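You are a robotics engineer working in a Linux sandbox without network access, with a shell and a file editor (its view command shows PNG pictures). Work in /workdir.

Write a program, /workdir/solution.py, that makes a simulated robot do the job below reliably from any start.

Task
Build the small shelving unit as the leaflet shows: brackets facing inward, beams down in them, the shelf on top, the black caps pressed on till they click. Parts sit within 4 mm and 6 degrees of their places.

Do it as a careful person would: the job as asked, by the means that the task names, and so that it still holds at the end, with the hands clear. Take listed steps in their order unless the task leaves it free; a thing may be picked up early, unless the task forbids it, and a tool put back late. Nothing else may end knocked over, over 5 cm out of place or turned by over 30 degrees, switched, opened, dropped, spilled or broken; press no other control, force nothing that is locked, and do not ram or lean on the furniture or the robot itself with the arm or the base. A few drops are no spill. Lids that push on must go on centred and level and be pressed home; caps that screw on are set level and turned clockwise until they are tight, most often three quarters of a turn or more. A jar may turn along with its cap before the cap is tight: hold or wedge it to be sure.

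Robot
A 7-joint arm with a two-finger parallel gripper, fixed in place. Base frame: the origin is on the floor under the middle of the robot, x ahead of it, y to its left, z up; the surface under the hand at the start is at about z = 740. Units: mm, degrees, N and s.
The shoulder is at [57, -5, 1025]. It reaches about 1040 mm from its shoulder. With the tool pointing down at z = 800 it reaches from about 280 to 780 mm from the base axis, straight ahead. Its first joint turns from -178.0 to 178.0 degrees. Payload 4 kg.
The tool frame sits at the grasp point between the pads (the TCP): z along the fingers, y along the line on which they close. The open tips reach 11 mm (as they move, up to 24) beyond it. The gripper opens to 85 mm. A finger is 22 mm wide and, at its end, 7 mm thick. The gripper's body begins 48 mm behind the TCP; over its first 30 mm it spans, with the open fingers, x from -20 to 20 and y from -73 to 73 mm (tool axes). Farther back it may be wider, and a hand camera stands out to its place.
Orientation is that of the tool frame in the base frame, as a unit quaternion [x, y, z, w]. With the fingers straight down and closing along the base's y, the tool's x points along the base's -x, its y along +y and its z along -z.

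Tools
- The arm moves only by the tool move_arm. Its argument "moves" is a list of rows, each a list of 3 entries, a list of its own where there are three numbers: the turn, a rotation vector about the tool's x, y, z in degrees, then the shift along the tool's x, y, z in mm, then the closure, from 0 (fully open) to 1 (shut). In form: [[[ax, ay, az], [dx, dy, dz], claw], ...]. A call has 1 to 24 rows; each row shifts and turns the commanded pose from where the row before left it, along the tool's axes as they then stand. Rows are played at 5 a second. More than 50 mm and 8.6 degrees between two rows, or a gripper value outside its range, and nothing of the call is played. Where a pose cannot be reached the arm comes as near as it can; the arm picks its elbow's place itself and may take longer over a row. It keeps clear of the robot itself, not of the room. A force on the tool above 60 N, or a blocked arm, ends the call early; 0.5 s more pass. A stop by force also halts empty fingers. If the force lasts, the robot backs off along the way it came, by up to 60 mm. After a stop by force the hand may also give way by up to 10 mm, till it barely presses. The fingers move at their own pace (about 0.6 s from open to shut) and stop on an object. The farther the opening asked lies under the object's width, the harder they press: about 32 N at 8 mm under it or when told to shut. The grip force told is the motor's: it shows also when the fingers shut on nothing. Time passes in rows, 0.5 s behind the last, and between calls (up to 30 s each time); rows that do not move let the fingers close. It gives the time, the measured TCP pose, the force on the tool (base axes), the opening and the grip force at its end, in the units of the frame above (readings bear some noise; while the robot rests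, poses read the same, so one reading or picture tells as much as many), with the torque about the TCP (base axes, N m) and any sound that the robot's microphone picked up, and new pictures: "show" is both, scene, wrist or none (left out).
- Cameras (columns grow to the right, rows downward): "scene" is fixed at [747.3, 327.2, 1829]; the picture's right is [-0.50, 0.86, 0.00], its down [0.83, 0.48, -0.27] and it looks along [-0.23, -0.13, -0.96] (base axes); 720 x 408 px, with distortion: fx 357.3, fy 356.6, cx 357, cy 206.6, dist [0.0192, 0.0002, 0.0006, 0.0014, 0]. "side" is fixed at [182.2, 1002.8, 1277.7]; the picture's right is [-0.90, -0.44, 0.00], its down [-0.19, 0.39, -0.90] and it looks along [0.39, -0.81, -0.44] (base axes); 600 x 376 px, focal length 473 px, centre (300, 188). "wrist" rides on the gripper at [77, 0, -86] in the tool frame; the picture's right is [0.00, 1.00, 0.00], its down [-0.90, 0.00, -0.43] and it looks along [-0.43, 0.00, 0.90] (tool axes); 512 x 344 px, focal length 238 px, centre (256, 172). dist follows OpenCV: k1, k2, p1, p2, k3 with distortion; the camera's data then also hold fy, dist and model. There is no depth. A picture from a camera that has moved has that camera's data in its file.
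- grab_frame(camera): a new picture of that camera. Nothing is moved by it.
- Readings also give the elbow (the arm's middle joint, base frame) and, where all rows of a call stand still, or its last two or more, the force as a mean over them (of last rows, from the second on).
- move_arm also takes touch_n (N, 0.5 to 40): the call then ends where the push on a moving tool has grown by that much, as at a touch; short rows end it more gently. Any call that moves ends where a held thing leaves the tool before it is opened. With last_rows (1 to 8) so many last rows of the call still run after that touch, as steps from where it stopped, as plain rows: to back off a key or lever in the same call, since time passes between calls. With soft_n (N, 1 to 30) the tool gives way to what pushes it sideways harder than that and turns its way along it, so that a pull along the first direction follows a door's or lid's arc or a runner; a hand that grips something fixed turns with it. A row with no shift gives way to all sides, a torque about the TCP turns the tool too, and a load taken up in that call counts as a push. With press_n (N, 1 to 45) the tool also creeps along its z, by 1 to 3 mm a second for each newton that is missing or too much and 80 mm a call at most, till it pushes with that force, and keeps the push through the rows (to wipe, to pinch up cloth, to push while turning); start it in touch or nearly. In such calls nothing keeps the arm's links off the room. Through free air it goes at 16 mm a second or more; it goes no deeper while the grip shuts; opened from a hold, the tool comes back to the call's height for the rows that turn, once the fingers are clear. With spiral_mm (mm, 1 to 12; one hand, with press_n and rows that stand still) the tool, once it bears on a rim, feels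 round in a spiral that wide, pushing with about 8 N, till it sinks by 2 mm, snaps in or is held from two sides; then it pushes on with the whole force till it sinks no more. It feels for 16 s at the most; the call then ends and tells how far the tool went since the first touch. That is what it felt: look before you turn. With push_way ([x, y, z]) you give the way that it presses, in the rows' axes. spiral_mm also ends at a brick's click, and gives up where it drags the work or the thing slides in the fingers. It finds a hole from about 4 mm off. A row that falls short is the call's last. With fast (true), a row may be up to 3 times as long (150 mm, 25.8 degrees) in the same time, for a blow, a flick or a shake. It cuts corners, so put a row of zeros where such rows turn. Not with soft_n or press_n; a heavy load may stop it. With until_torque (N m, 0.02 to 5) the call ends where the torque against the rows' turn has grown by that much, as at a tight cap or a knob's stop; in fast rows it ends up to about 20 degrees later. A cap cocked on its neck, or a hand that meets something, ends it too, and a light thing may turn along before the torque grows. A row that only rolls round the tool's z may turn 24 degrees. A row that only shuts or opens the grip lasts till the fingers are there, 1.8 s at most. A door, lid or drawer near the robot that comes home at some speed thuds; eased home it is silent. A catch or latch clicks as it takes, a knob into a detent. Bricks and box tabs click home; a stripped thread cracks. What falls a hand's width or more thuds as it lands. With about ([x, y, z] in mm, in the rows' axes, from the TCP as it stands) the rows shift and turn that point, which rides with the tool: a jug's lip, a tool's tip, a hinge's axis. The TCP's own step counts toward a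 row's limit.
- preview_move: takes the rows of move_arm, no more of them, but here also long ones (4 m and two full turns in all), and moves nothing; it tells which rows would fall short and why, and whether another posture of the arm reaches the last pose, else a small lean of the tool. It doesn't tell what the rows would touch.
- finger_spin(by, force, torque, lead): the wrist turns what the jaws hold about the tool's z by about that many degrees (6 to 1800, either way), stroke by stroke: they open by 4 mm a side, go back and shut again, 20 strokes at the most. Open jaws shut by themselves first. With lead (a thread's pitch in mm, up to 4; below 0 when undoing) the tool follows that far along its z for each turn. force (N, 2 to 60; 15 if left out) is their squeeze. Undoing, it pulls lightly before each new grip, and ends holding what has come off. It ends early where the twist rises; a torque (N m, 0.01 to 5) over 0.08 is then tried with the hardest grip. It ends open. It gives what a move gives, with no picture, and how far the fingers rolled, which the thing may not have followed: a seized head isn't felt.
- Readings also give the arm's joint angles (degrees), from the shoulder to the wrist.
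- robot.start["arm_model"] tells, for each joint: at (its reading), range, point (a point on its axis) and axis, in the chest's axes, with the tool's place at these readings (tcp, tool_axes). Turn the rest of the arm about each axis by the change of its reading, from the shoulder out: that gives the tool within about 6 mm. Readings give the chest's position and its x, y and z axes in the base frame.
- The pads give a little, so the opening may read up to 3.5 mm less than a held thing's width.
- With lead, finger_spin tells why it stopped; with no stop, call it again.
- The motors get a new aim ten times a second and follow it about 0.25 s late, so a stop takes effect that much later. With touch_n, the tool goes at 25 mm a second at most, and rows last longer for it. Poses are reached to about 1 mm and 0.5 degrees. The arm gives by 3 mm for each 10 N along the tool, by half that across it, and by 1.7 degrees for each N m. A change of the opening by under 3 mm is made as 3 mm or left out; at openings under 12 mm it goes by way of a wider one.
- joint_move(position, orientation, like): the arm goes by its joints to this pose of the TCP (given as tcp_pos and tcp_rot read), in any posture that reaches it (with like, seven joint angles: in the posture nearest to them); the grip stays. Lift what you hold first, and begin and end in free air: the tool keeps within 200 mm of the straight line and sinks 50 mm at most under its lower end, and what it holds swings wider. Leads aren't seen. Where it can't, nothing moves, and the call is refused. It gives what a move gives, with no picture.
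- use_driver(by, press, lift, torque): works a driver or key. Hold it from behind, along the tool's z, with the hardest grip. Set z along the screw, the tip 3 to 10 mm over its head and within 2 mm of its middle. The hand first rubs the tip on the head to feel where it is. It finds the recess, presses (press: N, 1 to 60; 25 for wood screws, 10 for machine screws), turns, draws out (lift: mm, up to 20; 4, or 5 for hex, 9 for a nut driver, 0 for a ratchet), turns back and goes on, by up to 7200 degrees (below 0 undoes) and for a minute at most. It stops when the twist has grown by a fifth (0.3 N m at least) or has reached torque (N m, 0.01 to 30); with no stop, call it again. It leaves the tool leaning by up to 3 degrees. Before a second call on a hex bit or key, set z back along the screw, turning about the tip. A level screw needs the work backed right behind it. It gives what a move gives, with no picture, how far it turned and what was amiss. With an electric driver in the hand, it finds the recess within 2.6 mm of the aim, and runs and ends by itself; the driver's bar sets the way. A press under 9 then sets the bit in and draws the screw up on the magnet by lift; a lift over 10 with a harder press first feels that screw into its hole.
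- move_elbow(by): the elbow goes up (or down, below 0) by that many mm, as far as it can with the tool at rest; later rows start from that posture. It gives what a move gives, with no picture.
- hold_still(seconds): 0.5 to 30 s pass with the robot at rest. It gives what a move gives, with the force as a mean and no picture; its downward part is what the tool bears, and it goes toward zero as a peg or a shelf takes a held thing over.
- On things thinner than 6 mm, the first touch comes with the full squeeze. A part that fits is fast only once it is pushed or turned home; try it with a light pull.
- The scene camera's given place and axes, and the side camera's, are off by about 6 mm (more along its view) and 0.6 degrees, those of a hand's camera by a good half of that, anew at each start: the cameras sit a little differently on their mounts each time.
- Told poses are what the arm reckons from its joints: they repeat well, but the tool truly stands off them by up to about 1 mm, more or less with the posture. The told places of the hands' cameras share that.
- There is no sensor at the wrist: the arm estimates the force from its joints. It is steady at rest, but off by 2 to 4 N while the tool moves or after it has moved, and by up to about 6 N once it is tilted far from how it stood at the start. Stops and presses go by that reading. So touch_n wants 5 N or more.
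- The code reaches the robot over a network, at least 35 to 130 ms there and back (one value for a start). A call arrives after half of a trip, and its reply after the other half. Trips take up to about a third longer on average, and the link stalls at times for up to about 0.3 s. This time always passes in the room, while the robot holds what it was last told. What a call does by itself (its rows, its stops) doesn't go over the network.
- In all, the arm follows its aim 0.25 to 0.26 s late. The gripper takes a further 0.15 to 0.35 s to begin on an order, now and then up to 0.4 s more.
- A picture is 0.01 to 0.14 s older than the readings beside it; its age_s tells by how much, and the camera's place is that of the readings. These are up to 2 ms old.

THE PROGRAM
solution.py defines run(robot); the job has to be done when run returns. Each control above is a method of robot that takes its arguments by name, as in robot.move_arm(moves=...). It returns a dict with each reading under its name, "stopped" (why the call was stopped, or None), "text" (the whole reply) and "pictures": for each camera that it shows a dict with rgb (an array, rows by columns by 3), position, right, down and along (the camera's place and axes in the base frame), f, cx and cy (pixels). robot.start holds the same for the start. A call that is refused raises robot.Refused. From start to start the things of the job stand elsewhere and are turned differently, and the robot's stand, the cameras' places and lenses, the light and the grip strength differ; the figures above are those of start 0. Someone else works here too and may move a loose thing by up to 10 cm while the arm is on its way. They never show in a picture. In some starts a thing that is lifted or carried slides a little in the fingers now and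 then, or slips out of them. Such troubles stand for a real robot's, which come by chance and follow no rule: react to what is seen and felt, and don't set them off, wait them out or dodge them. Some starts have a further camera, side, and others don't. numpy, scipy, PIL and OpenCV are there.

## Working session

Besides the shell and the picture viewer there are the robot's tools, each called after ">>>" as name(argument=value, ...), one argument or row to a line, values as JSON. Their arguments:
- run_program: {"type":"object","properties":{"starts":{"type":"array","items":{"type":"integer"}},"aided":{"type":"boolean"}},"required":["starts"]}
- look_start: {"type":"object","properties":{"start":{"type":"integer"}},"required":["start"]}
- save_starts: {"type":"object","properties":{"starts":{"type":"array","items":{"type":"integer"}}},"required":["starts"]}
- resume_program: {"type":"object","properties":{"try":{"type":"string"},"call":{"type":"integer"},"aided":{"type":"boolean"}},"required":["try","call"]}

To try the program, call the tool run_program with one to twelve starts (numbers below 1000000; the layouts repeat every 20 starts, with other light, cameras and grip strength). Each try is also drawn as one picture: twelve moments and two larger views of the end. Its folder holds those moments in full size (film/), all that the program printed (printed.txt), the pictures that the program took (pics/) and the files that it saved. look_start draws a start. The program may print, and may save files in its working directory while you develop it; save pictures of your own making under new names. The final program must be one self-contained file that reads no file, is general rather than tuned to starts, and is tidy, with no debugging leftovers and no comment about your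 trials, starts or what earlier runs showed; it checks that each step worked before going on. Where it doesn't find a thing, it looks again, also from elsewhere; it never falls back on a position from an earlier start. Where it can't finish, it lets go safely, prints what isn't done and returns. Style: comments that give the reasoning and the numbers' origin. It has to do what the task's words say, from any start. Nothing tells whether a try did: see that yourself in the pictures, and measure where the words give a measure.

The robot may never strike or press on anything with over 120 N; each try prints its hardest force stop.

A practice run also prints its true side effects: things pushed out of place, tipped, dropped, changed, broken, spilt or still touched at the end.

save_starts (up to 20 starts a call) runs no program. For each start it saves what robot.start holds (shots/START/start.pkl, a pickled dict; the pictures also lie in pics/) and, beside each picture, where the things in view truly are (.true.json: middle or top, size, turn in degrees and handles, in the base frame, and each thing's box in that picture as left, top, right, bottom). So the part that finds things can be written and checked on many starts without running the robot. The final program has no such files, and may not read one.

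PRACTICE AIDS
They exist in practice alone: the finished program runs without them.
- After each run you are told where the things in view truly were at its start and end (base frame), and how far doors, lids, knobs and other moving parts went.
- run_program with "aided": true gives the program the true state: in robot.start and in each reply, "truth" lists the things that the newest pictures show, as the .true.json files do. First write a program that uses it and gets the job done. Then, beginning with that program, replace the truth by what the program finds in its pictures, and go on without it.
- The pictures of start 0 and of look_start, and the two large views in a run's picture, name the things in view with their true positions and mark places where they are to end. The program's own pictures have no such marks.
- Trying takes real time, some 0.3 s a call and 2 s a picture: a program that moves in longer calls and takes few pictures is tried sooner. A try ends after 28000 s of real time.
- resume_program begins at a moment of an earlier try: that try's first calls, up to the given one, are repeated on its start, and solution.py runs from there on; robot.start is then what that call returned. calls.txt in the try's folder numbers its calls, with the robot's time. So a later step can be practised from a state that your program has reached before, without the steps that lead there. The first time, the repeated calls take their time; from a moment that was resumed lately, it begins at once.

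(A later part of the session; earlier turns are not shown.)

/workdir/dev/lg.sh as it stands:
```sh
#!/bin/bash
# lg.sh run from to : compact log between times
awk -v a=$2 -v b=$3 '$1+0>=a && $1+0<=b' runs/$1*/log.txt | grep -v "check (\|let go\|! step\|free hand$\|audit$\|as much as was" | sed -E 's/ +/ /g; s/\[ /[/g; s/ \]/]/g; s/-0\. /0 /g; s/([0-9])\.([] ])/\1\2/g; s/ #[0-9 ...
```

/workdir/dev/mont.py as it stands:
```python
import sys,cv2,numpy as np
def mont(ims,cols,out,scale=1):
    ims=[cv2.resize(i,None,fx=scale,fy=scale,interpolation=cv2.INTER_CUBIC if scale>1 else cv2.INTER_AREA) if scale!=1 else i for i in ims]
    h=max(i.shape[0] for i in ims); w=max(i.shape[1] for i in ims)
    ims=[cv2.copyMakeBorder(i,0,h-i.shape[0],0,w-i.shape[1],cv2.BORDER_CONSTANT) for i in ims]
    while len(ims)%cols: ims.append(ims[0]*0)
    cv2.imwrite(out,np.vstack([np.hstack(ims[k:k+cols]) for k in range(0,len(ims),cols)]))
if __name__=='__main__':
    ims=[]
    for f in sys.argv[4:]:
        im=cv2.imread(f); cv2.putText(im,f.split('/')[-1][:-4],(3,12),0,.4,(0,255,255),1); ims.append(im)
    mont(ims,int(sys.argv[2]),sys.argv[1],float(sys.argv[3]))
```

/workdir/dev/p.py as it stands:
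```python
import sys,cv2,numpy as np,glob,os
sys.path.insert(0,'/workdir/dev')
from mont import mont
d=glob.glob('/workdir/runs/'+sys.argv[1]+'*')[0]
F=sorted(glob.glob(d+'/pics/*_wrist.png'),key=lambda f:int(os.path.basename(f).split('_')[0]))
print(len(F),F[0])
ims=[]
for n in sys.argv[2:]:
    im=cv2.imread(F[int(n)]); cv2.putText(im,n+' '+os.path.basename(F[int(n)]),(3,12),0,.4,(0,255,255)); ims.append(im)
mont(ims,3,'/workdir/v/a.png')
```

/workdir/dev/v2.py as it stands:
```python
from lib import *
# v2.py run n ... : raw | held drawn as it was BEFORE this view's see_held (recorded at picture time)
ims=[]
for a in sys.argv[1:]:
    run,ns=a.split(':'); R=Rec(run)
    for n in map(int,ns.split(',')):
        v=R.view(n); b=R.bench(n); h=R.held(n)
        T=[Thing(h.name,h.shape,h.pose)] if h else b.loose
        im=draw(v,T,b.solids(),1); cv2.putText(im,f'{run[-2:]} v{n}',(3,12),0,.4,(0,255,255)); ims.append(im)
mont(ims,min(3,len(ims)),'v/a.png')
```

```bash
cd /workdir; dev/lg.sh 021_start34 215 1000 330 | grep -v "held 0\|seat " | cut -c1-330
```

```text
 225.8 v36 confirm [0 0 0 0 0 -0] last view [59 79] | err [0.1 0.3 0.7] tilt 0 yaw -90.0
 235.2 v38 robot: stopped in row 7: the held thing left the tool None w 0.0
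 237.3 v38 ! follow stopped in row 7: the held thing left the tool [3.8 53.8 36.9 40.5 -29 91.7 -111.6] [700 -81.4 967.3] t: 237.3 tcp_pos: [700.0, -81.4, 967.3] tcp_rot: [-0.417, 0.909, 0.001, 0.0] wrist_force: [-0.1, -0.9, -0.7] moment: [0.22, -0.06, 0.01] gripper_width: 0.0 grip_force: 19.4 joint angles: [3.8, 53.8, 3
 237.3 v38 ! go stopped in row 7: the held thing left the tool [3.8 53.8 36.9 40.5 -29 91.7 -111.6] [700 -81.4 967.3] 
 331.0 v51 survey [('post', 95, -358, 80), ('shelf', 51, 270, 14), ('long ', -22, -275, 11), ('long ', 48, -306, 11), ('short', -111, -366, 11), ('short', -87, -191, 11), ('cap', -148, 204, 5), ('cap', 47, 435, -1), ('cap', -95, 214, 8), ('cap', -63, 334, 8), ('post', 148, -191, 9)] missing {}
 331.0 v51 == post 
 347.8 v53 ! inspect the post is not where it was
 436.2 v66 survey [('post', 95, -358, 80), ('shelf', 51, 270, 14), ('long ', -22, -275, 11), ('long ', 48, -306, 11), ('short', -111, -366, 11), ('short', -87, -191, 11), ('cap', -148, 204, 5), ('cap', 47, 435, -1), ('cap', -95, 214, 8), ('cap', -63, 334, 8), ('post', -130, -5, 9)] missing {}
 436.2 v66 == post 
 447.4 v68 ! inspect the post is not where it was
 544.6 v81 survey [('post', 95, -358, 80), ('shelf', 51, 270, 14), ('long ', -22, -275, 11), ('long ', 48, -306, 11), ('short', -111, -366, 11), ('short', -87, -191, 11), ('cap', -148, 204, 5), ('cap', 47, 435, -1), ('cap', -95, 214, 8), ('cap', -63, 334, 8), ('post', 162, -198, 11)] missing {}
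 544.6 v81 == post 
 573.6 v83 inspect post 0.62 [164 -200.8 6] x[-0.87 0.48 0.09] z[0.48 0.88 -0.06] | err [-0.2 0.3 0.6] tilt 94 yaw 151.0
 573.6 v83 plan None lean 26>29 c4.8 open+22/22 grip [0 20.7 -11.9] [-46 -480 0] x[0.5 0.87 0] z[0.87 -0.5 0]
 591.0 v84 confirm [-0.1 -0.1 0 -0.2 0.2 1.3] last view [154 173] | err [0 0.1 0.6] tilt 94 yaw 151.0
 632.2 v90 inspect post 0.74 [-45.4 -480.3 0] x[0.5 0.86 -0] z[0.86 -0.5 0] | err [-0.1 0.4 1.2] tilt 90 yaw 60.0
 632.2 v90 plan None lean 15>74 c7.9 open+22/22 grip [0 23.1 6.2] [-46 -480 71] x[1 0 0] z[0 0 1]
 636.7 v91 ! confirm the post has moved
 672.8 v95 == post 
 679.0 v97 inspect post 0.67 [94.5 -358.3 80] x[0.01 -1 0] z[0 0 1] | err [0.3 0.5 0.7] tilt 0 yaw -90.0
 679.0 v97 plan ('post', 2) lean 0>0 c1.6 open+22/22 grip [0 0 67.9] 
 683.6 v98 confirm [-0.2 -0.1 0 0 0 -0.4] last view [69 93] | err [0.1 0.6 0.7] tilt 0 yaw -90.0
 716.1 v103 == post 
 738.0 v105 ! inspect the post is not where it was
 843.9 v118 survey [('shelf', 51, 270, 14), ('long ', -22, -275, 11), ('long ', 48, -306, 11), ('short', -111, -366, 11), ('short', -87, -191, 11), ('cap', -148, 204, 5), ('cap', 47, 435, -1), ('cap', -95, 214, 8), ('cap', -63, 334, 8), ('post', -16, -555, 0)] missing {}
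 843.9 v118 == post 
 858.4 v119 ! go no free way [-21 62 15 44.3 1.7 75.9 -95.7] [622.6 -358.9 838.5] 
 858.4 v119 ! go no free way [-21 62 15 44.3 1.7 75.9 -95.7] [622.6 -358.9 838.5] 
 867.6 v120 inspect post 0.78 [-16 -554.7 0] x[0.47 0.88 -0] z[0.88 -0.47 0] | err [-0.7 0.1 1.2] tilt 90 yaw 62.0
 867.6 v120 plan None lean 0>0 c2.5 open+22/22 grip [0 18.9 -0] [-46 -480 0] x[0.5 -0.87 0] z[-0.87 -0.5 -0]
 867.6 v120 ! go no free way [-35 61.2 -18 46 31.2 78.1 74.6] [598.8 -387.8 848.3] 
 909.2 v124 == post 
 920.1 v126 inspect post 0.79 [-15.8 -554.7 0] x[0.47 0.88 -0] z[0.88 -0.47 0] | err [-0.6 0.2 1.2] tilt 90 yaw 62.0
 920.1 v126 plan None lean 0>0 c2.5 open+22/22 grip [0 18.9 -0] [-46 -480 0] x[0.5 -0.87 0] z[-0.87 -0.5 -0]
 926.3 v127 confirm [0 0 0 0 0 0] last view [140 166] | err [-0.5 0.2 1.2] tilt 90 yaw 62.0
 954.2 v132 inspect post 0.73 [-46.5 -479.5 0] x[0.5 -0.86 0] z[-0.86 -0.5 -0] | err [-0.2 -0.3 1.2] tilt 90 yaw -60.0
 954.2 v132 plan None lean 30>59 c6.6 open+22/22 grip [0 20.7 -3.1] [-46 -480 71] x[0 1 -0] z[0 0 1]
 967.6 v133 confirm [0.1 0 0.1 0 0 0] last view [140 156] | err [-0.3 -0.4 1.2] tilt 90 yaw -60.0
 978.3 v135 REFUSED joint_move it found no way there; nothing moved {'position': [547.25, -319.36, 896.43], 'like': [-56.3, 40.83, -0.82, 118.22, -111.17, 50.03, -22.37], 'orientation': [-0.0, 0.86, 0.0, 0.5]} [-38.4 41.7 7.5 77.3 -30.9 58.8 89.8] [570.1 -316.4 900]
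```

```bash
cd /workdir; python3 dev/p.py 021_start34 43 44 45 52 53 67 82 90 91
```

```text
343 /workdir/runs/021_start34/pics/000_wrist.png
```

View /workdir/v/a.png

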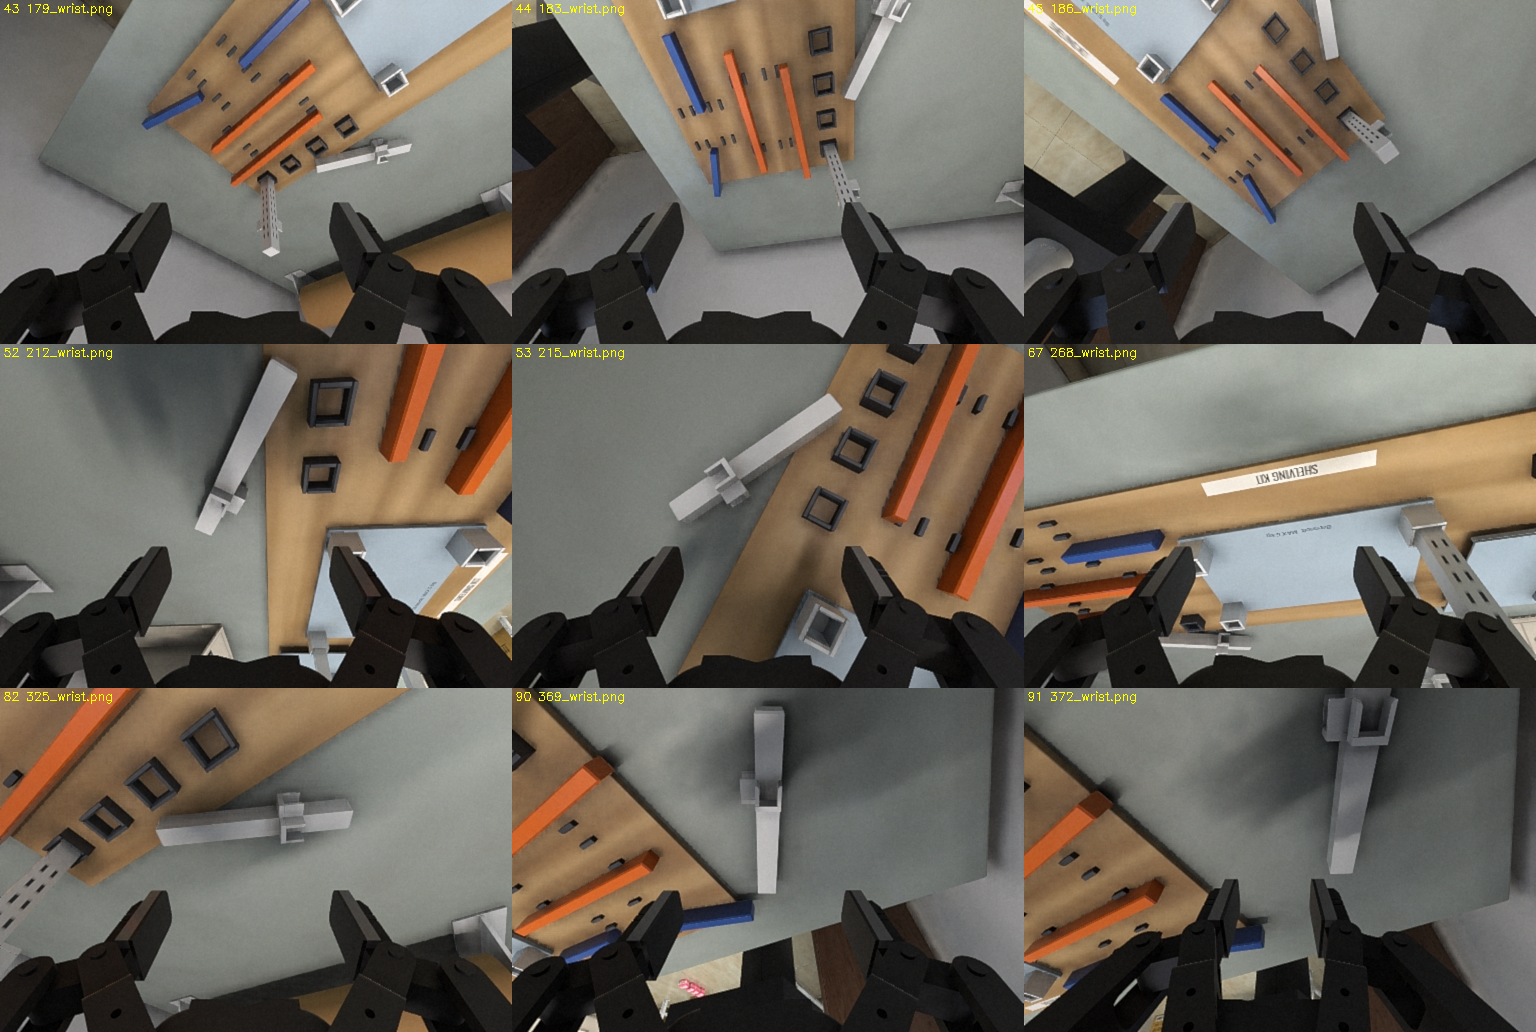

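```bash
cd /workdir; dev/lg.sh 021_start34 1596 1745 230 | grep -v "hollow" | awk '!s[$0]++' | cut -c1-230; echo; dev/lg.sh 021_start38 325 420 170;  echo; dev/lg.sh 021_start38 560 790 170
```

```text
1596.2 v224 survey [('cap', -148, 204, 5), ('cap', 47, 435, -1), ('cap', -63, 334, 8), ('cap', -85, 188, 8)] missing {}
1596.2 v224 == cap 
1606.3 v226 inspect cap 0.78 [-85.7 188.1 8] x[-0.94 -0.34 -0] z[0 0 -1] | err [-0.6 0 0.8] tilt 180 yaw 20.0
1606.3 v226 plan None lean 44>45 c7.1 open+22/22 grip [16.6 0 -16.6] [-115 -450 3.5] x[0 0 1] z[-0.87 -0.5 -0]
1619.0 v227 confirm [0.1 -0.1 0 0 0 -0.5] last view [54 68] | err [-0.6 -0.2 0.8] tilt 180 yaw 20.0
1625.0 v228 held 0.83 moved [0.6 -0.6 0.4 0 0.1 -0] w 24.8 | err [-0.8 0.1 0.7] tilt 179 yaw 20.0
1629.8 v229 held 0.91 moved [0 -0.5 0 0 0 0] w 24.8 | err [-0.7 -0.5 0.4] tilt 179 yaw 20.0
1629.8 v229 ! go no free way [46.8 42 -0.4 123.2 143.3 32.4 12.9] [511 341.5 815] 
1654.2 v229 REFUSED joint_move it found no way there; nothing moved {'position': [658.03, 375.12, 1021.07], 'like': [58.05, 45.36, 6.02, 82.43, 82.34, 58.09, -45.53], 'orientation': [0.7, 0.43, 0.4, 0.41]} [59.2 27.6 13 123.5 126.
1668.4 v230 held 0.92 moved [0 0 0 0 0 -0] w 24.8 | err [-0.2 0.2 -0.3] tilt 90 yaw 46.0
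1670.3 v231 held 0.92 moved [0 0 0 0 0 -0] w 24.8 | err [-0.6 0.4 0.3] tilt 90 yaw 32.0
1711.8 v235 == cap 
1725.9 v237 inspect cap 0.49 [-148.2 204 4.9] x[0.74 -0.6 0.29] z[-0.37 0 0.93] | err [-0.1 -0.3 0.6] tilt 22 yaw -39.0
1725.9 v237 plan None lean 21>0 c3.3 open+22/22 grip [0 0 20.5] [-115 -450 -1] x[-0.87 0.5 -0] z[0 0 1]
1733.0 v238 confirm [-0.7 0 0.2 0.4 -0.5 1.3] last view [38 75] | err [-0.7 0.1 0.6] tilt 22 yaw -39.0
1738.9 v239 held 0.71 moved [0.5 -0.6 0.2 0 0.1 -0] w 24.8 | err [-0.9 -0.3 -0.3] tilt 22 yaw -38.0
1742.2 v240 held 0.88 moved [0.1 -0.5 0 0 0 0] w 24.8 | err [0.1 0.1 -0.1] tilt 22 yaw -38.0
1742.2 v240 robot: stopped in row 18: the held thing left the tool thud w 0.0

 325.0 v46 held 0.65 moved [0 0.5 0.1 0 0 0] w 18.0 | err [-2.3 0.1 2.5] tilt 1 yaw 1.0
 325.0 v46 seat [0.58] [-0.8 0.1 0 0] part [0.5 0.3 45.8]
 328.4 v47 held 0.59 moved [1.1 0 4.1 -0.1 0 0] w 18.0 | err [-1.7 0.2 -1.6] tilt 1 yaw 1.0
 331.2 v48 held 0.62 moved [0 0 0 0.1 0 -0] w 18.0 | err [-1.9 -0.2 -1.4] tilt 1 yaw 1.0
 331.2 v48 seat [0.57] [-0.9 -0.4 0 -0] part [0 0.5 46]
 335.0 v49 held 0.60 moved [0.1 0 0 0 0 0] w 18.0 | err [-2.4 0.2 -2] tilt 2 yaw 0.0
 337.8 v50 held 0.62 moved [0 0 0 0 0 -0] w 18.0 | err [-1.9 0 -1.8] tilt 2 yaw 0.0
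 337.8 v50 seat [0.72] [-0.7 0 0 -0] part [-0.3 -0.8 45.6]
 339.9 v51 held 0.59 moved [0 0 0 0 0 0] w 18.0 | err [-2.6 1.2 -1.9] tilt 2 yaw 0.0
 339.9 v51 seat [0.55] [-0.8 0.2 0 -0] part [1.2 1.3 46.4]
 343.8 v52 held 0.62 moved [0 0 0 0 0 0] w 18.0 | err [-1.9 0.4 -1.8] tilt 2 yaw 1.0
 346.7 v53 held 0.63 moved [0 0 0 0 0 -0] w 18.0 | err [-2 0.2 -1.5] tilt 2 yaw 1.0
 346.7 v53 seat [0.64] [-0.8 0.1 0 -0] part [-0.2 0.3 45.9]
 350.3 v54 held 0.60 moved [0 0 -0.1 0 0 0] w 18.0 | err [-2.8 0.3 -1.7] tilt 1 yaw 0.0
 353.1 v55 held 0.61 moved [0 0 0 0 0 -0] w 18.0 | err [-2 0.5 -2] tilt 1 yaw 0.0
 353.1 v55 seat [0.57] [-0.5 -0.3 0 -0] part [-0.6 0.1 45.4]
 355.2 v56 held 0.63 moved [0 0 0 0 0 -0] w 18.0 | err [-2.1 0 -2] tilt 1 yaw 1.0
 355.2 v56 seat [0.58] [-0.2 -0.1 0 0] part [0.1 -0.6 46.3]
 359.0 v57 held 0.55 moved [0 0 0 0 0 0] w 18.0 | err [-2.2 0.2 -1.6] tilt 2 yaw 0.0
 378.9 v58 held 0.51/0.76 moved [0 -0.1 0 0.1 0 -0] w 18.0 | err [1.8 3.3 -1.2] tilt 1 yaw -120.0
 381.2 v59 held 0.51/0.77 moved [0 0 0 0 0 0] w 18.0 | err [2.3 2.5 -1.7] tilt 2 yaw -120.0
 416.2 v63 == post 

 567.8 v87 inspect long beam 0.80 [-23.9 -274.6 11] x[0 -1 0] z[0 0 1] | err [0.9 0.9 0.7] tilt 0 yaw -90.0
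 567.8 v87 plan ('long beam', 1) lean 0>0 c2.7 open+22/22 grip [-21 0 16] 
 572.9 v88 confirm [0 0.1 0 0 0 -0] last view [109 139] | err [1 0.9 0.7] tilt 0 yaw -90.0
 579.2 v89 held 0.51 moved [0 0.3 -0.1 0 0 -0.1] w 12.0 | err [1.5 2.2 1.2] tilt 0 yaw -90.0
 582.6 v90 held 0.51 moved [0 0.2 0 0 0 -0.1] w 12.0 | err [1.6 2.2 1.3] tilt 0 yaw -90.0
 587.1 v91 held 0.60/0.66 moved [0 -0.3 2.9 0 0 0] w 12.0 | err [0.7 2.2 -1.8] tilt 0 yaw -90.0
 587.1 v91 seat [0.61 0.26] [0.4 0.8 0 -0.3] part [0.7 -0.8 73.6]
 589.2 v92 held 0.67 moved [0 0 0 0 0 -0] w 12.0 | err [0.4 2.2 -1.1] tilt 0 yaw -90.0
 589.2 v92 seat [0.57 0.37] [0.4 0.7 0 -0.2] part [-0.4 -0.3 76.2]
 595.8 v93 held 0.35/0.89* moved [0.7 -0.1 3.7 0 -7.7 0.1] w 12.0 | err [0.2 0.5 -4.3] tilt 11 yaw -90.0
 617.0 v94 held 0.72 moved [0 0.6 0 0 0 0.1] w 12.0 | err [0.8 1.2 -1.7] tilt 1 yaw 0.0
 655.9 v98 == long beam 
 673.8 v100 inspect long beam 0.74 [-114.5 -480.1 2] x[1 0 -0] z[0 0 1] | err [1.8 0.7 0.6] tilt 0 yaw 0.0
 673.8 v100 plan ('long beam', 1) lean 0>0 c2.7 open+22/22 grip [21 0 16] 
 678.0 v101 confirm [-0.1 0 0 0 0 -0] last view [113 140] | err [1.7 0.7 0.6] tilt 0 yaw 0.0
 684.3 v102 held 0.62 moved [0 0.2 -0.1 0 0 0] w 12.0 | err [3.7 1 0.6] tilt 0 yaw 0.0
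 687.7 v103 held 0.57 moved [0 0 0 0 0 -0.1] w 12.0 | err [3.1 0.7 0.7] tilt 0 yaw 0.0
 701.9 v104 held 0.50/0.62 moved [0 -0.1 4.6 0 0 -0.1] w 12.0 | err [1.1 -2.2 -3.5] tilt 0 yaw -89.0
 701.9 v104 seat [0.36 0.52] [0.1 0.5 0 -0.3] part [-1.5 -1.7 71.8]
 704.0 v105 held 0.62 moved [0 0.2 0 0 0 -0] w 12.0 | err [1.2 -2.3 -4.3] tilt 0 yaw -90.0
 704.0 v105 seat [0.57 0.4] [0.3 0.6 0 -0.4] part [0.2 0 75.1]
 709.9 v106 held 0.78/0.84 moved [0 -0.2 2.1 0 0 0] w 12.0 | err [0.5 -2.3 -6.7] tilt 3 yaw -90.0
 718.1 v107 held 0.55/0.64 moved [0 0.3 4 0 0 0.2] w 12.0 | err [-0.9 0.1 -10.8] tilt 3 yaw -180.0
 720.1 v108 held 0.61 moved [0 0.1 0 0 0 -0] w 12.0 | err [-0.8 0.9 -10.7] tilt 3 yaw -180.0
 759.7 v112 == long beam 
 777.6 v114 inspect long beam 0.71 [-112.3 -480.5 2] x[-1 -0.01 0] z[0 0 1] | err [1.1 0.3 0.6] tilt 0 yaw -180.0
 777.6 v114 plan ('long beam', 1) lean 0>0 c3.4 open+22/22 grip [-21 0 24] 
 781.8 v115 confirm [0.2 -0.3 0 0 0 -0.2] last view [116 146] | err [0.9 0.7 0.6] tilt 0 yaw -180.0
 788.0 v116 held 0.69 moved [0 0.1 0 0 0 -0.1] w 12.0 | err [2.9 0.1 0.9] tilt 0 yaw -179.0
```

```bash
cd /workdir; cat src/60_plan*
```

```text
# ---------------------------------------------------------------- planning how to hold a part

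def unit_places():
    """Where the parts belong, in the base's frame and in the leaflet's order: {(kind, number): pose}."""
    post_top = PLATE_THICKNESS + POST_LENGTH
    beam_floor = PLATE_THICKNESS + BRACKET_FLOOR
    places = {}
    for n, (x, y) in enumerate(CORNERS):  # the brackets' bisector, 45 degrees in a post's frame, points inward
        places['post', n] = turned((heading([-x, -y]) - 45) * Z, (x * SOCKET_X, y * SOCKET_Y, post_top - POST_LENGTH / 2))
    for n, side in enumerate((1, -1)):
        places['long beam', n] = turned(90 * Z, (side * SOCKET_X, 0, beam_floor + BEAM_HEIGHT / 2))
    for n, side in enumerate((1, -1)):
        places['short beam', n] = pose((0, side * SOCKET_Y, beam_floor + BEAM_HEIGHT / 2))
    places['shelf', 0] = pose((0, 0, beam_floor + BEAM_HEIGHT))
    for n, (x, y) in enumerate(CORNERS):  # a cap is half as deep as it is high
        places['cap', n] = pose((x * SOCKET_X, y * SOCKET_Y, post_top))
    return places


PLACES = unit_places()
_HALF_TURNS = [turned(180 * axis) for axis in (0 * X, X, Y, Z)]
# The turns that leave a part as it was.
SYMMETRIES = {'post': [np.eye(4)], 'long beam': _HALF_TURNS, 'short beam': _HALF_TURNS, 'shelf': _HALF_TURNS[::3],
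              'cap': [turned(yaw * Z) for yaw in range(0, 360, 90)]}
# The sides that a part can be set down with on top, by how many quarter turns it then still needs.
# A flat beam goes by way of standing on end, since fingers cannot get under it to roll it.
_BEAM_SIDES = [[Z, -Z], [X, -X], [Y, -Y]]
SIDES_UP = {'post': [[Z], [X, -X, Y, -Y]], 'long beam': _BEAM_SIDES, 'short beam': _BEAM_SIDES, 'shelf': [[Z]],
            'cap': [[Z], [X, -X, Y, -Y], [-Z]]}
# How far over its place a part first meets the unit: the socket's rim, or the posts' tops.
_OVER_BRACKET = POST_LENGTH - BRACKET_FLOOR
ENTRIES = {'post': SOCKET_TOP - PLATE_THICKNESS, 'long beam': _OVER_BRACKET, 'short beam': _OVER_BRACKET,
           'shelf': _OVER_BRACKET - BEAM_HEIGHT + 5, 'cap': CAP_HEIGHT / 2}
HOVER = 20.  # over the entry or the ground, for the last look
APPROACH = 55.  # along the fingers, before a grip and after letting go
LIFT = 40.
ELBOW_ROOM = Shape([block(0, 0, 105, 153, 0, 180)], 200)  # the finished unit, and 30 mm more for the hand


class Grips:
    """Ways to hold a part across one axis of one of its boxes: tool poses in the part's frame, and their costs.
    The fingertips reach `depths` past an anchor, from all round in steps of 15 degrees."""

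    def __init__(self, name, axis, anchors, depths, sideways=(0,), box=0):
        part = PARTS[name]
        low, high = part.shape.boxes[box]
        self.width = (high - low) @ axis
        tip = tip_reach(self.width)
        across = np.c_[np.cross(axis, np.roll(axis, 1)), axis, np.roll(axis, 1)]
        poses = np.array([pose(anchor, across @ spin(angle * Y) @ spin(flip * Z)) @ pose((side, 0, depth - tip))
                          for anchor, depth, side, angle, flip
                          in itertools.product(anchors, depths, sideways, range(0, 360, 15), (0, 180))])
        pad = apply(poses, [(x, 0, tip - back) for x in range(-10, 11, 2) for back in np.arange(.5, 37)])
        touching = ((pad > low) & (pad < high)).all(2)
        areas = 2. * touching.sum(1)
        centres, radii = hand_balls(self.width + 7)
        clear = np.min([Solids([part]).clearance(apply(poses @ pose(-back * Z), centres), radii)
                        for back in (0, 15, 30)], axis=0)
        keep = (areas > 100) & (clear > 3)
        self.poses = poses[keep]
        self.middles = (pad * touching[..., None]).sum(1)[keep] / touching.sum(1)[keep, None]
        # The end of a part that reaches over 80 mm toward the camera is out of the picture; one near it fills it.
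        overhang = ((part.shape.corners - self.poses[:, None, :3, 3]) * self.poses[:, None, :3, 0]).sum(2).max(1)
        crowding = 70 - Solids([part]).clearance(apply(self.poses, CAMERA_PLACE[None]), 0., 70.)
        self.costs = 400 / np.minimum(areas[keep], 400) + np.clip(overhang - 80, 0, 30) / 8 + crowding / 20

    def levers(self, axes):
        """The level distance from the grip to the part's middle, for the part (or a stack) turned so."""
        return np.linalg.norm((self.middles @ np.swapaxes(axes, -1, -2))[..., :2], axis=-1)


@functools.cache
def grips_of(name):
    if name == 'post':
        return [Grips(name, axis, [z * Z for z in (70, 62, 54, 0, -15, -35)], (10, 5, 0)) for axis in (X, Y)]
    if name == 'shelf':
        return [Grips(name, Y, [(x, 0, 17) for x in (-15, 0, 15)], (9, 5), box=1)]
    if name == 'cap':
        return [Grips(name, axis, [0 * X], (10, 8, 5.5, 3, 0, -3), (-5, 0, 5)) for axis in (X, Y)]
    anchors = [x * X for x in ((0, -21, 21, -42, 42, -65, 65) if name == 'long beam' else (0, -14, 14, -32, 32))]
    # On a flat beam the fingertips' lower corner comes to 4.8 mm under its middle, at each of the first few leans.
    depths = [(4.8 - 11 * math.sin(angle)) / math.cos(angle) for angle in np.radians(range(0, 61, 15))]
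    return [Grips(name, Y, anchors, (8, 4, 0, -4)), Grips(name, Z, anchors, depths)]


# The ends of the shut fingers, and their attitudes for a push along x: upright, or leaning to any side.
FINGERTIPS = Shape([block(0, 0, 11, 7, tip_reach(0) - 36, tip_reach(0))], 4)
PUSH_AXES = np.array([spin(side * Z) @ spin(tilt * Y) @ tool_axes(roll - side) for tilt in (0, 20, 40, 60, 72)
                      for side in range(0, 360 if tilt else 1, 30) for roll in range(0, 360, 90)])
RUN_UP = 7.  # the fingers come down that far behind a part that they are to push

# A move takes a part to its target, which is in the unit if there is a place; without a release, it only pushes.
Move = collections.namedtuple('Move', 'cost grip width opening release target place')


def distinct(moves):
    """The first of the moves to each target."""
    firsts = {}
    for move in moves:
        firsts.setdefault(tuple(move.target.round(2).flat), move)
    return list(firsts.values())


class Planner:
    """Finds the next move for a part: to a place in the unit, or else to a spot from which that is easier."""

    # (how much wider than the part the fingers open, room beside them, cost)
    OPENINGS = ((22, 4, 0), (14, 3, .4), (8, 1.5, 1.5))

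    def __init__(self, bench, kinematics):
        self.bench, self.kinematics = bench, kinematics
        self.tried = []  # the tool's poses in earlier moves; if one of these is wanted again, it has failed before

    def _reach_cost(self, tools, lift):
        """Leaning is the worse the more; so is coming close to a joint's limit at or over these poses."""
        ease = np.min([self.kinematics.ease(at) for at in (tools, tools @ pose(-APPROACH * Z), shifted(tools, lift * Z))],
                      axis=0)
        repeats = sum((abs(tools - tool) < [.3, .3, .3, 6]).all((1, 2)) for tool in self.tried)
        return np.where(ease > 5, (lean(-tools[:, :3, 2]) / 35) ** 2 + np.maximum(16 - ease, 0) / 6 + 2 * repeats, np.inf)

    def _room(self, tools, width, lift, obstacles):
        """The opening with which the fingers can come and go at each pose, and its cost."""
        def free(ways, opening, margin):
            # Raising the hand by the margin asks for that much room beside the fingers, and none under them.
            centres, radii = hand_balls(opening)
            return obstacles.clearance(apply(shifted(np.array(ways), margin * Z), centres), radii, 5.).min(0) >= margin

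        openings, costs = np.zeros(len(tools)), np.full(len(tools), np.inf)
        left = np.flatnonzero(free([shifted(tools, height * Z) for height in np.linspace(0, lift, 4)], width, 1.5))
        for extra, margin, cost in self.OPENINGS:
            if len(left):
                fits = free([tools[left] @ pose(-back * Z) for back in np.linspace(0, APPROACH, 4)], width + extra, margin)
                openings[left[fits]], costs[left[fits]] = width + extra, cost
                left = left[~fits]
        return openings, costs + .8 * ~free([shifted(tools, -2 * Z)], width, .01)

    def _picks(self, part, grips, obstacles):
        """The grips that can be had where the part lies: (their numbers, openings, costs)."""
        tools = part.pose @ grips.poses
        numbers = np.flatnonzero(lean(-tools[:, :3, 2]) < 63)
        if not len(numbers):
            return numbers, np.zeros(0), np.zeros(0)
        tools = tools[numbers]
        openings, costs = self._room(tools, grips.width, LIFT, obstacles)
        costs += self._reach_cost(tools, LIFT) / 2 + (grips.costs + grips.levers(part.pose[:3, :3]) / 30)[numbers]
        best = np.argsort(costs)[:min(np.isfinite(costs).sum(), 120)]
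        return numbers[best], openings[best], costs[best]

    def moves(self, part, targets, lift, steepest, obstacles):
        """Moves of a part to targets, given as (pose, cost, place or None); the cheapest come first."""
        moves = []
        poses, target_costs = np.array([target[0] for target in targets]), np.array([target[1] for target in targets])
        for grips in grips_of(part.name) if targets else ():
            numbers, openings, costs = self._picks(part, grips, obstacles)
            tools = poses[:, None] @ grips.poses[numbers]
            t, g = np.nonzero(lean(-tools[..., :3, 2]) < steepest)
            if not len(t):
                continue
            totals = costs[g] + target_costs[t] + grips.levers(poses[:, :3, :3])[t, numbers[g]] / 30 \
                + self._reach_cost(tools[t, g], lift)
            order = np.argsort(totals)[:np.isfinite(totals).sum()]
            found = len(moves)
            for first in range(0, min(len(order), 1200), 100):
                batch = order[first:first + 100]
                releases, extras = self._room(tools[t[batch], g[batch]], grips.width, lift, obstacles)
                moves += [Move(totals[n] + extra, grips.poses[numbers[g[n]]], grips.width, openings[g[n]], release,
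                               poses[t[n]], targets[t[n]][2])
                          for n, release, extra in zip(batch, releases, extras) if np.isfinite(extra)]
                if len(moves) > found + 20:
                    break
        return sorted(moves, key=lambda move: move.cost)

    def spots(self, part, sides_up):
        """Targets for setting a part down, flat on the board or the table, with room around and well within reach."""
        bench = self.bench
        things = Solids(bench.things(part)[2:] + [bench.keep_out, Thing('unit', ELBOW_ROOM, bench.base.pose)])
        grid = np.array([(x, y, 0) for x in range(-115, 270, 23) for y in range(-480, 481, 30)], float)
        places = apply(bench.board.pose, grid)
        room = things.clearance(places[:, None] + 15 * Z, 0., 110.)
        costs = (110 - room) / 40 + (abs(np.linalg.norm(places[:, :2], axis=1) - 540) / 130) ** 2 \
            + np.linalg.norm(places - part.pose[:3, 3], axis=1) / 500
        turns = [spin(yaw * Z) @ frame_along(up)[:, [1, 2, 0]].T for up in sides_up for yaw in range(0, 360, 30)]
        outlines = np.array([np.r_[part.shape.corners, part.shape.skin[::7]] @ turn.T for turn in turns])
        targets, taken = [], []
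        for n in np.argsort(costs):
            if len(taken) == 8:
                break
            if room[n] < 28 or any(np.linalg.norm(grid[n] - other) < 60 for other in taken):
                continue
            beyond = (abs(outlines[..., :2] + grid[n, :2]) - BOARD.boxes[0, 1, :2]).max(2)
            on_board = beyond.max(1) < -6
            on_table = beyond.min(1) > 28
            middles = grid[n] + np.outer(np.where(on_board, 0, -BOARD_THICKNESS) - outlines[..., 2].min(1), Z)
            clear = things.clearance(apply(bench.board.pose, outlines + middles[:, None]), 0.) > 14
            usable = np.flatnonzero((on_board | on_table) & clear)
            targets += [(bench.board.pose @ pose(middles[k], turns[k]), costs[n], None) for k in usable]
            taken += [grid[n]] * (len(usable) > 0)
        return targets

    def _to_unit(self, part, steepest, obstacles):
        targets = [(self.bench.base.pose @ at @ symmetry, .3 * place[1], place) for place, at in PLACES.items()
                   if place[0] == part.name and place not in self.bench.built for symmetry in SYMMETRIES[part.name]]
        return self.moves(part, targets, ENTRIES[part.name] + HOVER, steepest, obstacles)

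    def _carry(self, part, spots, obstacles):
        """The best move to one of the spots, given level by level, from which the part gets a level further."""
        for level, targets in enumerate(spots):
            for move in distinct(self.moves(part, targets, HOVER, 78, obstacles))[:8]:
                resting = part.at(move.target)
                if self.moves(resting, spots[level - 1], HOVER, 78, obstacles) if level \
                        else self._to_unit(resting, 33, obstacles):
                    return move
        return None

    def _strokes(self, part, way, obstacles):
        """The poses in which the shut fingers can meet a part to push it that way, and their costs."""
        body, solid = apply(part.pose, part.shape.corners), Solids([part])
        axes = spin(heading(way) * Z) @ PUSH_AXES
        tips = FINGERTIPS.points @ np.swapaxes(axes, 1, 2)
        lowest = np.array([tip[tip[:, 2] < tip[:, 2].min() + 1].mean(0) for tip in tips])
        lowest[:, 2] = tips[..., 2].min(1)
        behind = np.r_[part.pose[:2, 3], body[:, 2].min()] - 200 * way
        side = np.cross(Z, way) * np.ptp(body @ np.cross(Z, way))
        # A low push at the middle moves a part best.  9.5 mm just clears the board, for a part that lies beside it.
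        options = list(itertools.product((0, -.3, .3), (3, 9.5, 17)))
        places = np.array([behind + lane * side + level * Z - lowest for lane, level in options]).reshape(-1, 3)
        costs = np.repeat([5 * abs(lane) + level / 12 for lane, level in options], len(axes))
        tools = np.array([pose(place, turn) for place, turn in zip(places, itertools.cycle(axes))])
        runs = solid.travel(apply(tools, FINGERTIPS.points), way)
        tools[:, :3, 3] += np.minimum(runs, 400)[:, None] * way
        bites = solid.travel(apply(shifted(tools, 2 * Z - 6 * way), FINGERTIPS.points), way) < 14
        centres, radii = hand_balls(0)
        ways_in = shifted(tools, -RUN_UP * way) @ np.array([[pose(-back * Z)] for back in np.linspace(0, APPROACH, 4)])
        free = Solids(obstacles.things + [part]).clearance(apply(shifted(ways_in, 2 * Z), centres), radii, 5.).min(0) > 2
        costs += self._reach_cost(tools, LIFT) / 2
        usable = bites & free & np.isfinite(costs)
        return tools[usable], costs[usable]

    def _pushes(self, part, obstacles):
        """Moves that push a part along or across itself, one for each target; the cheapest come first."""
        sizes = np.diff(part.shape.boxes[0], axis=0)[0]
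        along = heading(part.pose[:3, np.argmax(sizes * np.linalg.norm(part.pose[:2, :3], axis=0))])
        core = apply(part.pose, part.shape.skin + part.shape.inward)  # what merely grazes the part does not stop it
        moves, (centres, radii) = [], hand_balls(0)
        for way in (spin((along + turn) * Z)[:, 0] for turn in range(0, 360, 90)):
            tools, costs = self._strokes(part, way, obstacles)
            for distance in range(10, int(min(obstacles.travel(core, way), 110)) + 1, 10) if len(tools) else ():
                ends = shifted(tools, distance * way + 2 * Z)  # that much higher, the ground is no obstacle
                costs = np.where(obstacles.clearance(apply(ends, centres), radii, 5.) > 2, costs, np.inf)
                totals = costs + self._reach_cost(ends, LIFT) / 2 + distance / 50
                target, best = shifted(part.pose, distance * way), np.argmin(totals)
                on_table = abs(apply(inverse(self.bench.table.pose), target[:3, 3]) - TABLE.boxes[0].mean(0))[:2] \
                    < np.diff(TABLE.boxes[0], axis=0)[0, :2] / 2 - 40
                if distance % 30 == 20 and np.isfinite(totals[best]) and on_table.all():
                    moves.append(Move(totals[best], inverse(part.pose) @ tools[best], 0, 0, None,
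                                      landed(part, target, obstacles), None))
        return sorted(moves, key=lambda move: move.cost)

    def _next(self, part, afresh, obstacles):
        # The tilt of a tipped cap is seen to some 5 degrees only, and it shifts as the fingers close.
        unsure = afresh or (part.name == 'cap' and lean(part.pose[:3, 2]) > 5)
        direct = self._to_unit(part, 33, obstacles)
        if direct and not unsure:
            return direct[0]
        spots = [self.spots(part, sides) for sides in SIDES_UP[part.name]]
        move = self._carry(part, spots, obstacles) or next(iter(direct or self._to_unit(part, 63, obstacles)), None)
        if move:
            return move
        pushes = self._pushes(part, obstacles)
        for move in pushes:
            if self._carry(part.at(move.target), spots, obstacles):
                return move
        # Where no one push will do, the part is at least brought more into the open.
        column = np.outer((20, 70, 120), Z)
        return min(pushes, default=None,
                   key=lambda move: move.cost - obstacles.clearance(move.target[:3, 3] + column, 0., 100.) / 8)

    def plan(self, part, afresh=False):
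        """The next move.  With `afresh` the part is first set down, for a better grip than the last one."""
        move = self._next(part, afresh, self.bench.obstacles(part))
        if not move:
            raise Trouble(f'no grip on the {part.name} can be reached')
        self.tried += [part.pose @ move.grip, move.target @ move.grip]
        return move

    def shut_in(self, part):
        """Whether the steps before a part's own would make it much harder to take from where it lies."""
        def cheapest(obstacles):
            return min(self._picks(part, grips, obstacles)[2].min(initial=99) for grips in grips_of(part.name))

        earlier = list(itertools.takewhile(lambda name: name != part.name, PARTS))
        things = [thing for thing in self.bench.things(part) if thing.name not in earlier] + [self.bench.keep_out]
        unit_then = [PARTS[name].at(self.bench.base.pose @ at) for (name, _), at in PLACES.items() if name in earlier]
        return cheapest(Solids(things + unit_then)) > cheapest(Solids(things)) + 1.5

    def still_free(self, target, held, width):
        """Whether the closed fingers have room when the part is brought to its target as it is now held."""
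        centres, radii = hand_balls(width)
        return self.bench.obstacles().clearance(apply(target @ inverse(held.pose), centres), radii) > -1

    def parkings(self, held, width, origin):
        """Moves that set down the part as it is held, best first: on a free spot, or else where it came from."""
        targets = [target for sides in SIDES_UP[held.name] for target in self.spots(held.at(origin), sides)]
        poses = np.array([origin] + [target[0] for target in targets])
        tools = poses @ inverse(held.pose)
        releases, costs = self._room(tools, width, HOVER, self.bench.obstacles())
        costs += self._reach_cost(tools, HOVER) + ([10] + [target[1] for target in targets])
        return [Move(costs[n], inverse(held.pose), width, width, max(releases[n], width + 8), poses[n], None)
                for n in np.argsort(costs, kind='stable')[:10]]
```

```bash
cd /workdir; for r in 20 35 36 38; do head -1 runs/021_start$r/log.txt; done; dev/lg.sh 021_start38 70 330 150 | grep -v "==\|survey\|confirm"; python3 dev/v2.py 021_start38:43,44,45,46,47,48,88,90,92
```

```text
  50.6 #30 v9 base [512.3 110.4 749.3] 0.16 cam [ 0.37 -1.78  3.25 -0.4   0.27 -0.1 ]
  52.7 #28 v9 base [562.9   9.8 749.5] -0.15 cam [-0.18 -2.9  -9.57 -0.07 -0.33 -0.06]
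  45.5 #29 v9 base [561.4  11.6 750. ] -0.18 cam [-5.01  2.78  5.82 -0.03 -0.53  0.18]
  46.2 #28 v9 base [613.8 110.7 749.7] 0.42 cam [ 0.92  3.27  1.45 -0.15  0.08  0.  ]
 118.8 v17 inspect post 0.65 [94.4 -190.6 80] x[0 -1 0] z[0 0 1] | err [1.1 0.3 0.7] tilt 0 yaw -90.0
 118.8 v17 plan ('post', 0) lean 0>0 c1.0 open+22/22 grip [0 0 67.9] 
 132.8 v19 held 0.49 moved [-0.2 0.1 -0.1 0 -0.1 0] w 18.0 | err [2.5 1.2 0.7] tilt 0 yaw -90.0
 136.3 v20 held 0.45/0.62 moved [0 0 0 0 0 -0] w 18.0 | err [3.1 1 0.8] tilt 0 yaw -90.0
 141.1 v21 held 0.45/0.60 moved [0 0.1 0 0 0 0] w 18.0 | err [0.4 -1.8 0.8] tilt 0 yaw -180.0
 141.1 v21 seat [0.66] [-0.1 0.3 0 0] part [-0.8 0 46.1]
 146.3 v22 held 0.43/0.58* moved [0 0.1 0 0 0 -0] w 18.0 | err [0.8 -2 0.7] tilt 1 yaw -180.0
 163.0 v25 inspect post 0.58 [93.9 -246.1 80.1] x[0 -1 -0.01] z[-0.01 -0.01 1] | err [1 0.8 0.7] tilt 0 yaw -90.0
 163.0 v25 plan ('post', 1) lean 0>0 c1.3 open+22/22 grip [0 0 67.9] 
 188.2 v27 held 0.78 moved [-0.1 -0.1 -0.2 0 0.1 -0] w 18.0 | err [0.4 1.3 1.1] tilt 0 yaw -90.0
 191.7 v28 held 0.79 moved [0 -0.1 0 0 0.1 -0] w 18.0 | err [0.2 0.7 1.3] tilt 0 yaw -90.0
 213.3 v29 held 0.72 moved [0 0.5 0 0 0 -0] w 18.0 | err [0.4 0.3 1.6] tilt 0 yaw -90.0
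 213.3 v29 seat [0.65] [-0.4 -0.3 0 -0] part [-0.2 0.2 45.9]
 218.2 v30 held 0.74 moved [0 0 0 0 0 0] w 18.0 | err [0.8 0.2 1.2] tilt 0 yaw -90.0
 246.4 v33 inspect post 0.57 [93.7 -302.8 80.1] x[0 -1 -0] z[-0.01 0 1] | err [1.3 0.1 0.8] tilt 0 yaw -90.0
 246.4 v33 plan ('post', 2) lean 0>0 c1.6 open+22/22 grip [0 0 67.9] 
 259.8 v35 held 0.76 moved [0 0 -0.2 0 0.2 0] w 18.0 | err [0.7 0.3 0.9] tilt 0 yaw -90.0
 263.2 v36 held 0.71 moved [0 0 0 0 0 -0] w 18.0 | err [1.3 0.1 0.7] tilt 0 yaw -90.0
 270.5 v37 held 0.80 moved [0 0.1 0 0 0 0] w 18.0 | err [0.8 1.1 0.8] tilt 0 yaw 90.0
 270.5 v37 seat [0.66] [-0.5 0.3 0 0] part [1 -2 45.2]
 272.6 v38 held 0.79 moved [0 0 0 0 0 -0] w 18.0 | err [-0.3 0.3 0.6] tilt 1 yaw 90.0
 272.6 v38 seat [0.58] [-0.9 0.4 0 -0] part [0.6 -0.2 45.9]
 277.5 v39 held 0.76 moved [0 0 0 0 0 -0] w 18.0 | err [0.3 1 0.9] tilt 0 yaw 90.0
 291.7 v42 inspect post 0.54 [93.2 -358.4 80.1] x[0 -1 0] z[-0.02 0 1] | err [1.2 0.5 0.9] tilt 0 yaw -90.0
 291.7 v42 plan ('post', 3) lean 15>15 c2.2 open+22/22 grip [-3.6 0 75.4] 
 302.5 v44 held 0.65 moved [-0.3 -0.2 -0.3 0.1 0 -0] w 18.0 | err [1.3 1.1 1.2] tilt 0 yaw -90.0
 305.9 v45 held 0.65 moved [0 -0.1 -0.1 0 0 -0] w 18.0 | err [0.6 1.3 1.7] tilt 0 yaw -90.0
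 325.0 v46 held 0.65 moved [0 0.5 0.1 0 0 0] w 18.0 | err [-2.3 0.1 2.5] tilt 1 yaw 1.0
 325.0 v46 seat [0.58] [-0.8 0.1 0 0] part [0.5 0.3 45.8]
 328.4 v47 held 0.59 moved [1.1 0 4.1 -0.1 0 0] w 18.0 | err [-1.7 0.2 -1.6] tilt 1 yaw 1.0
```

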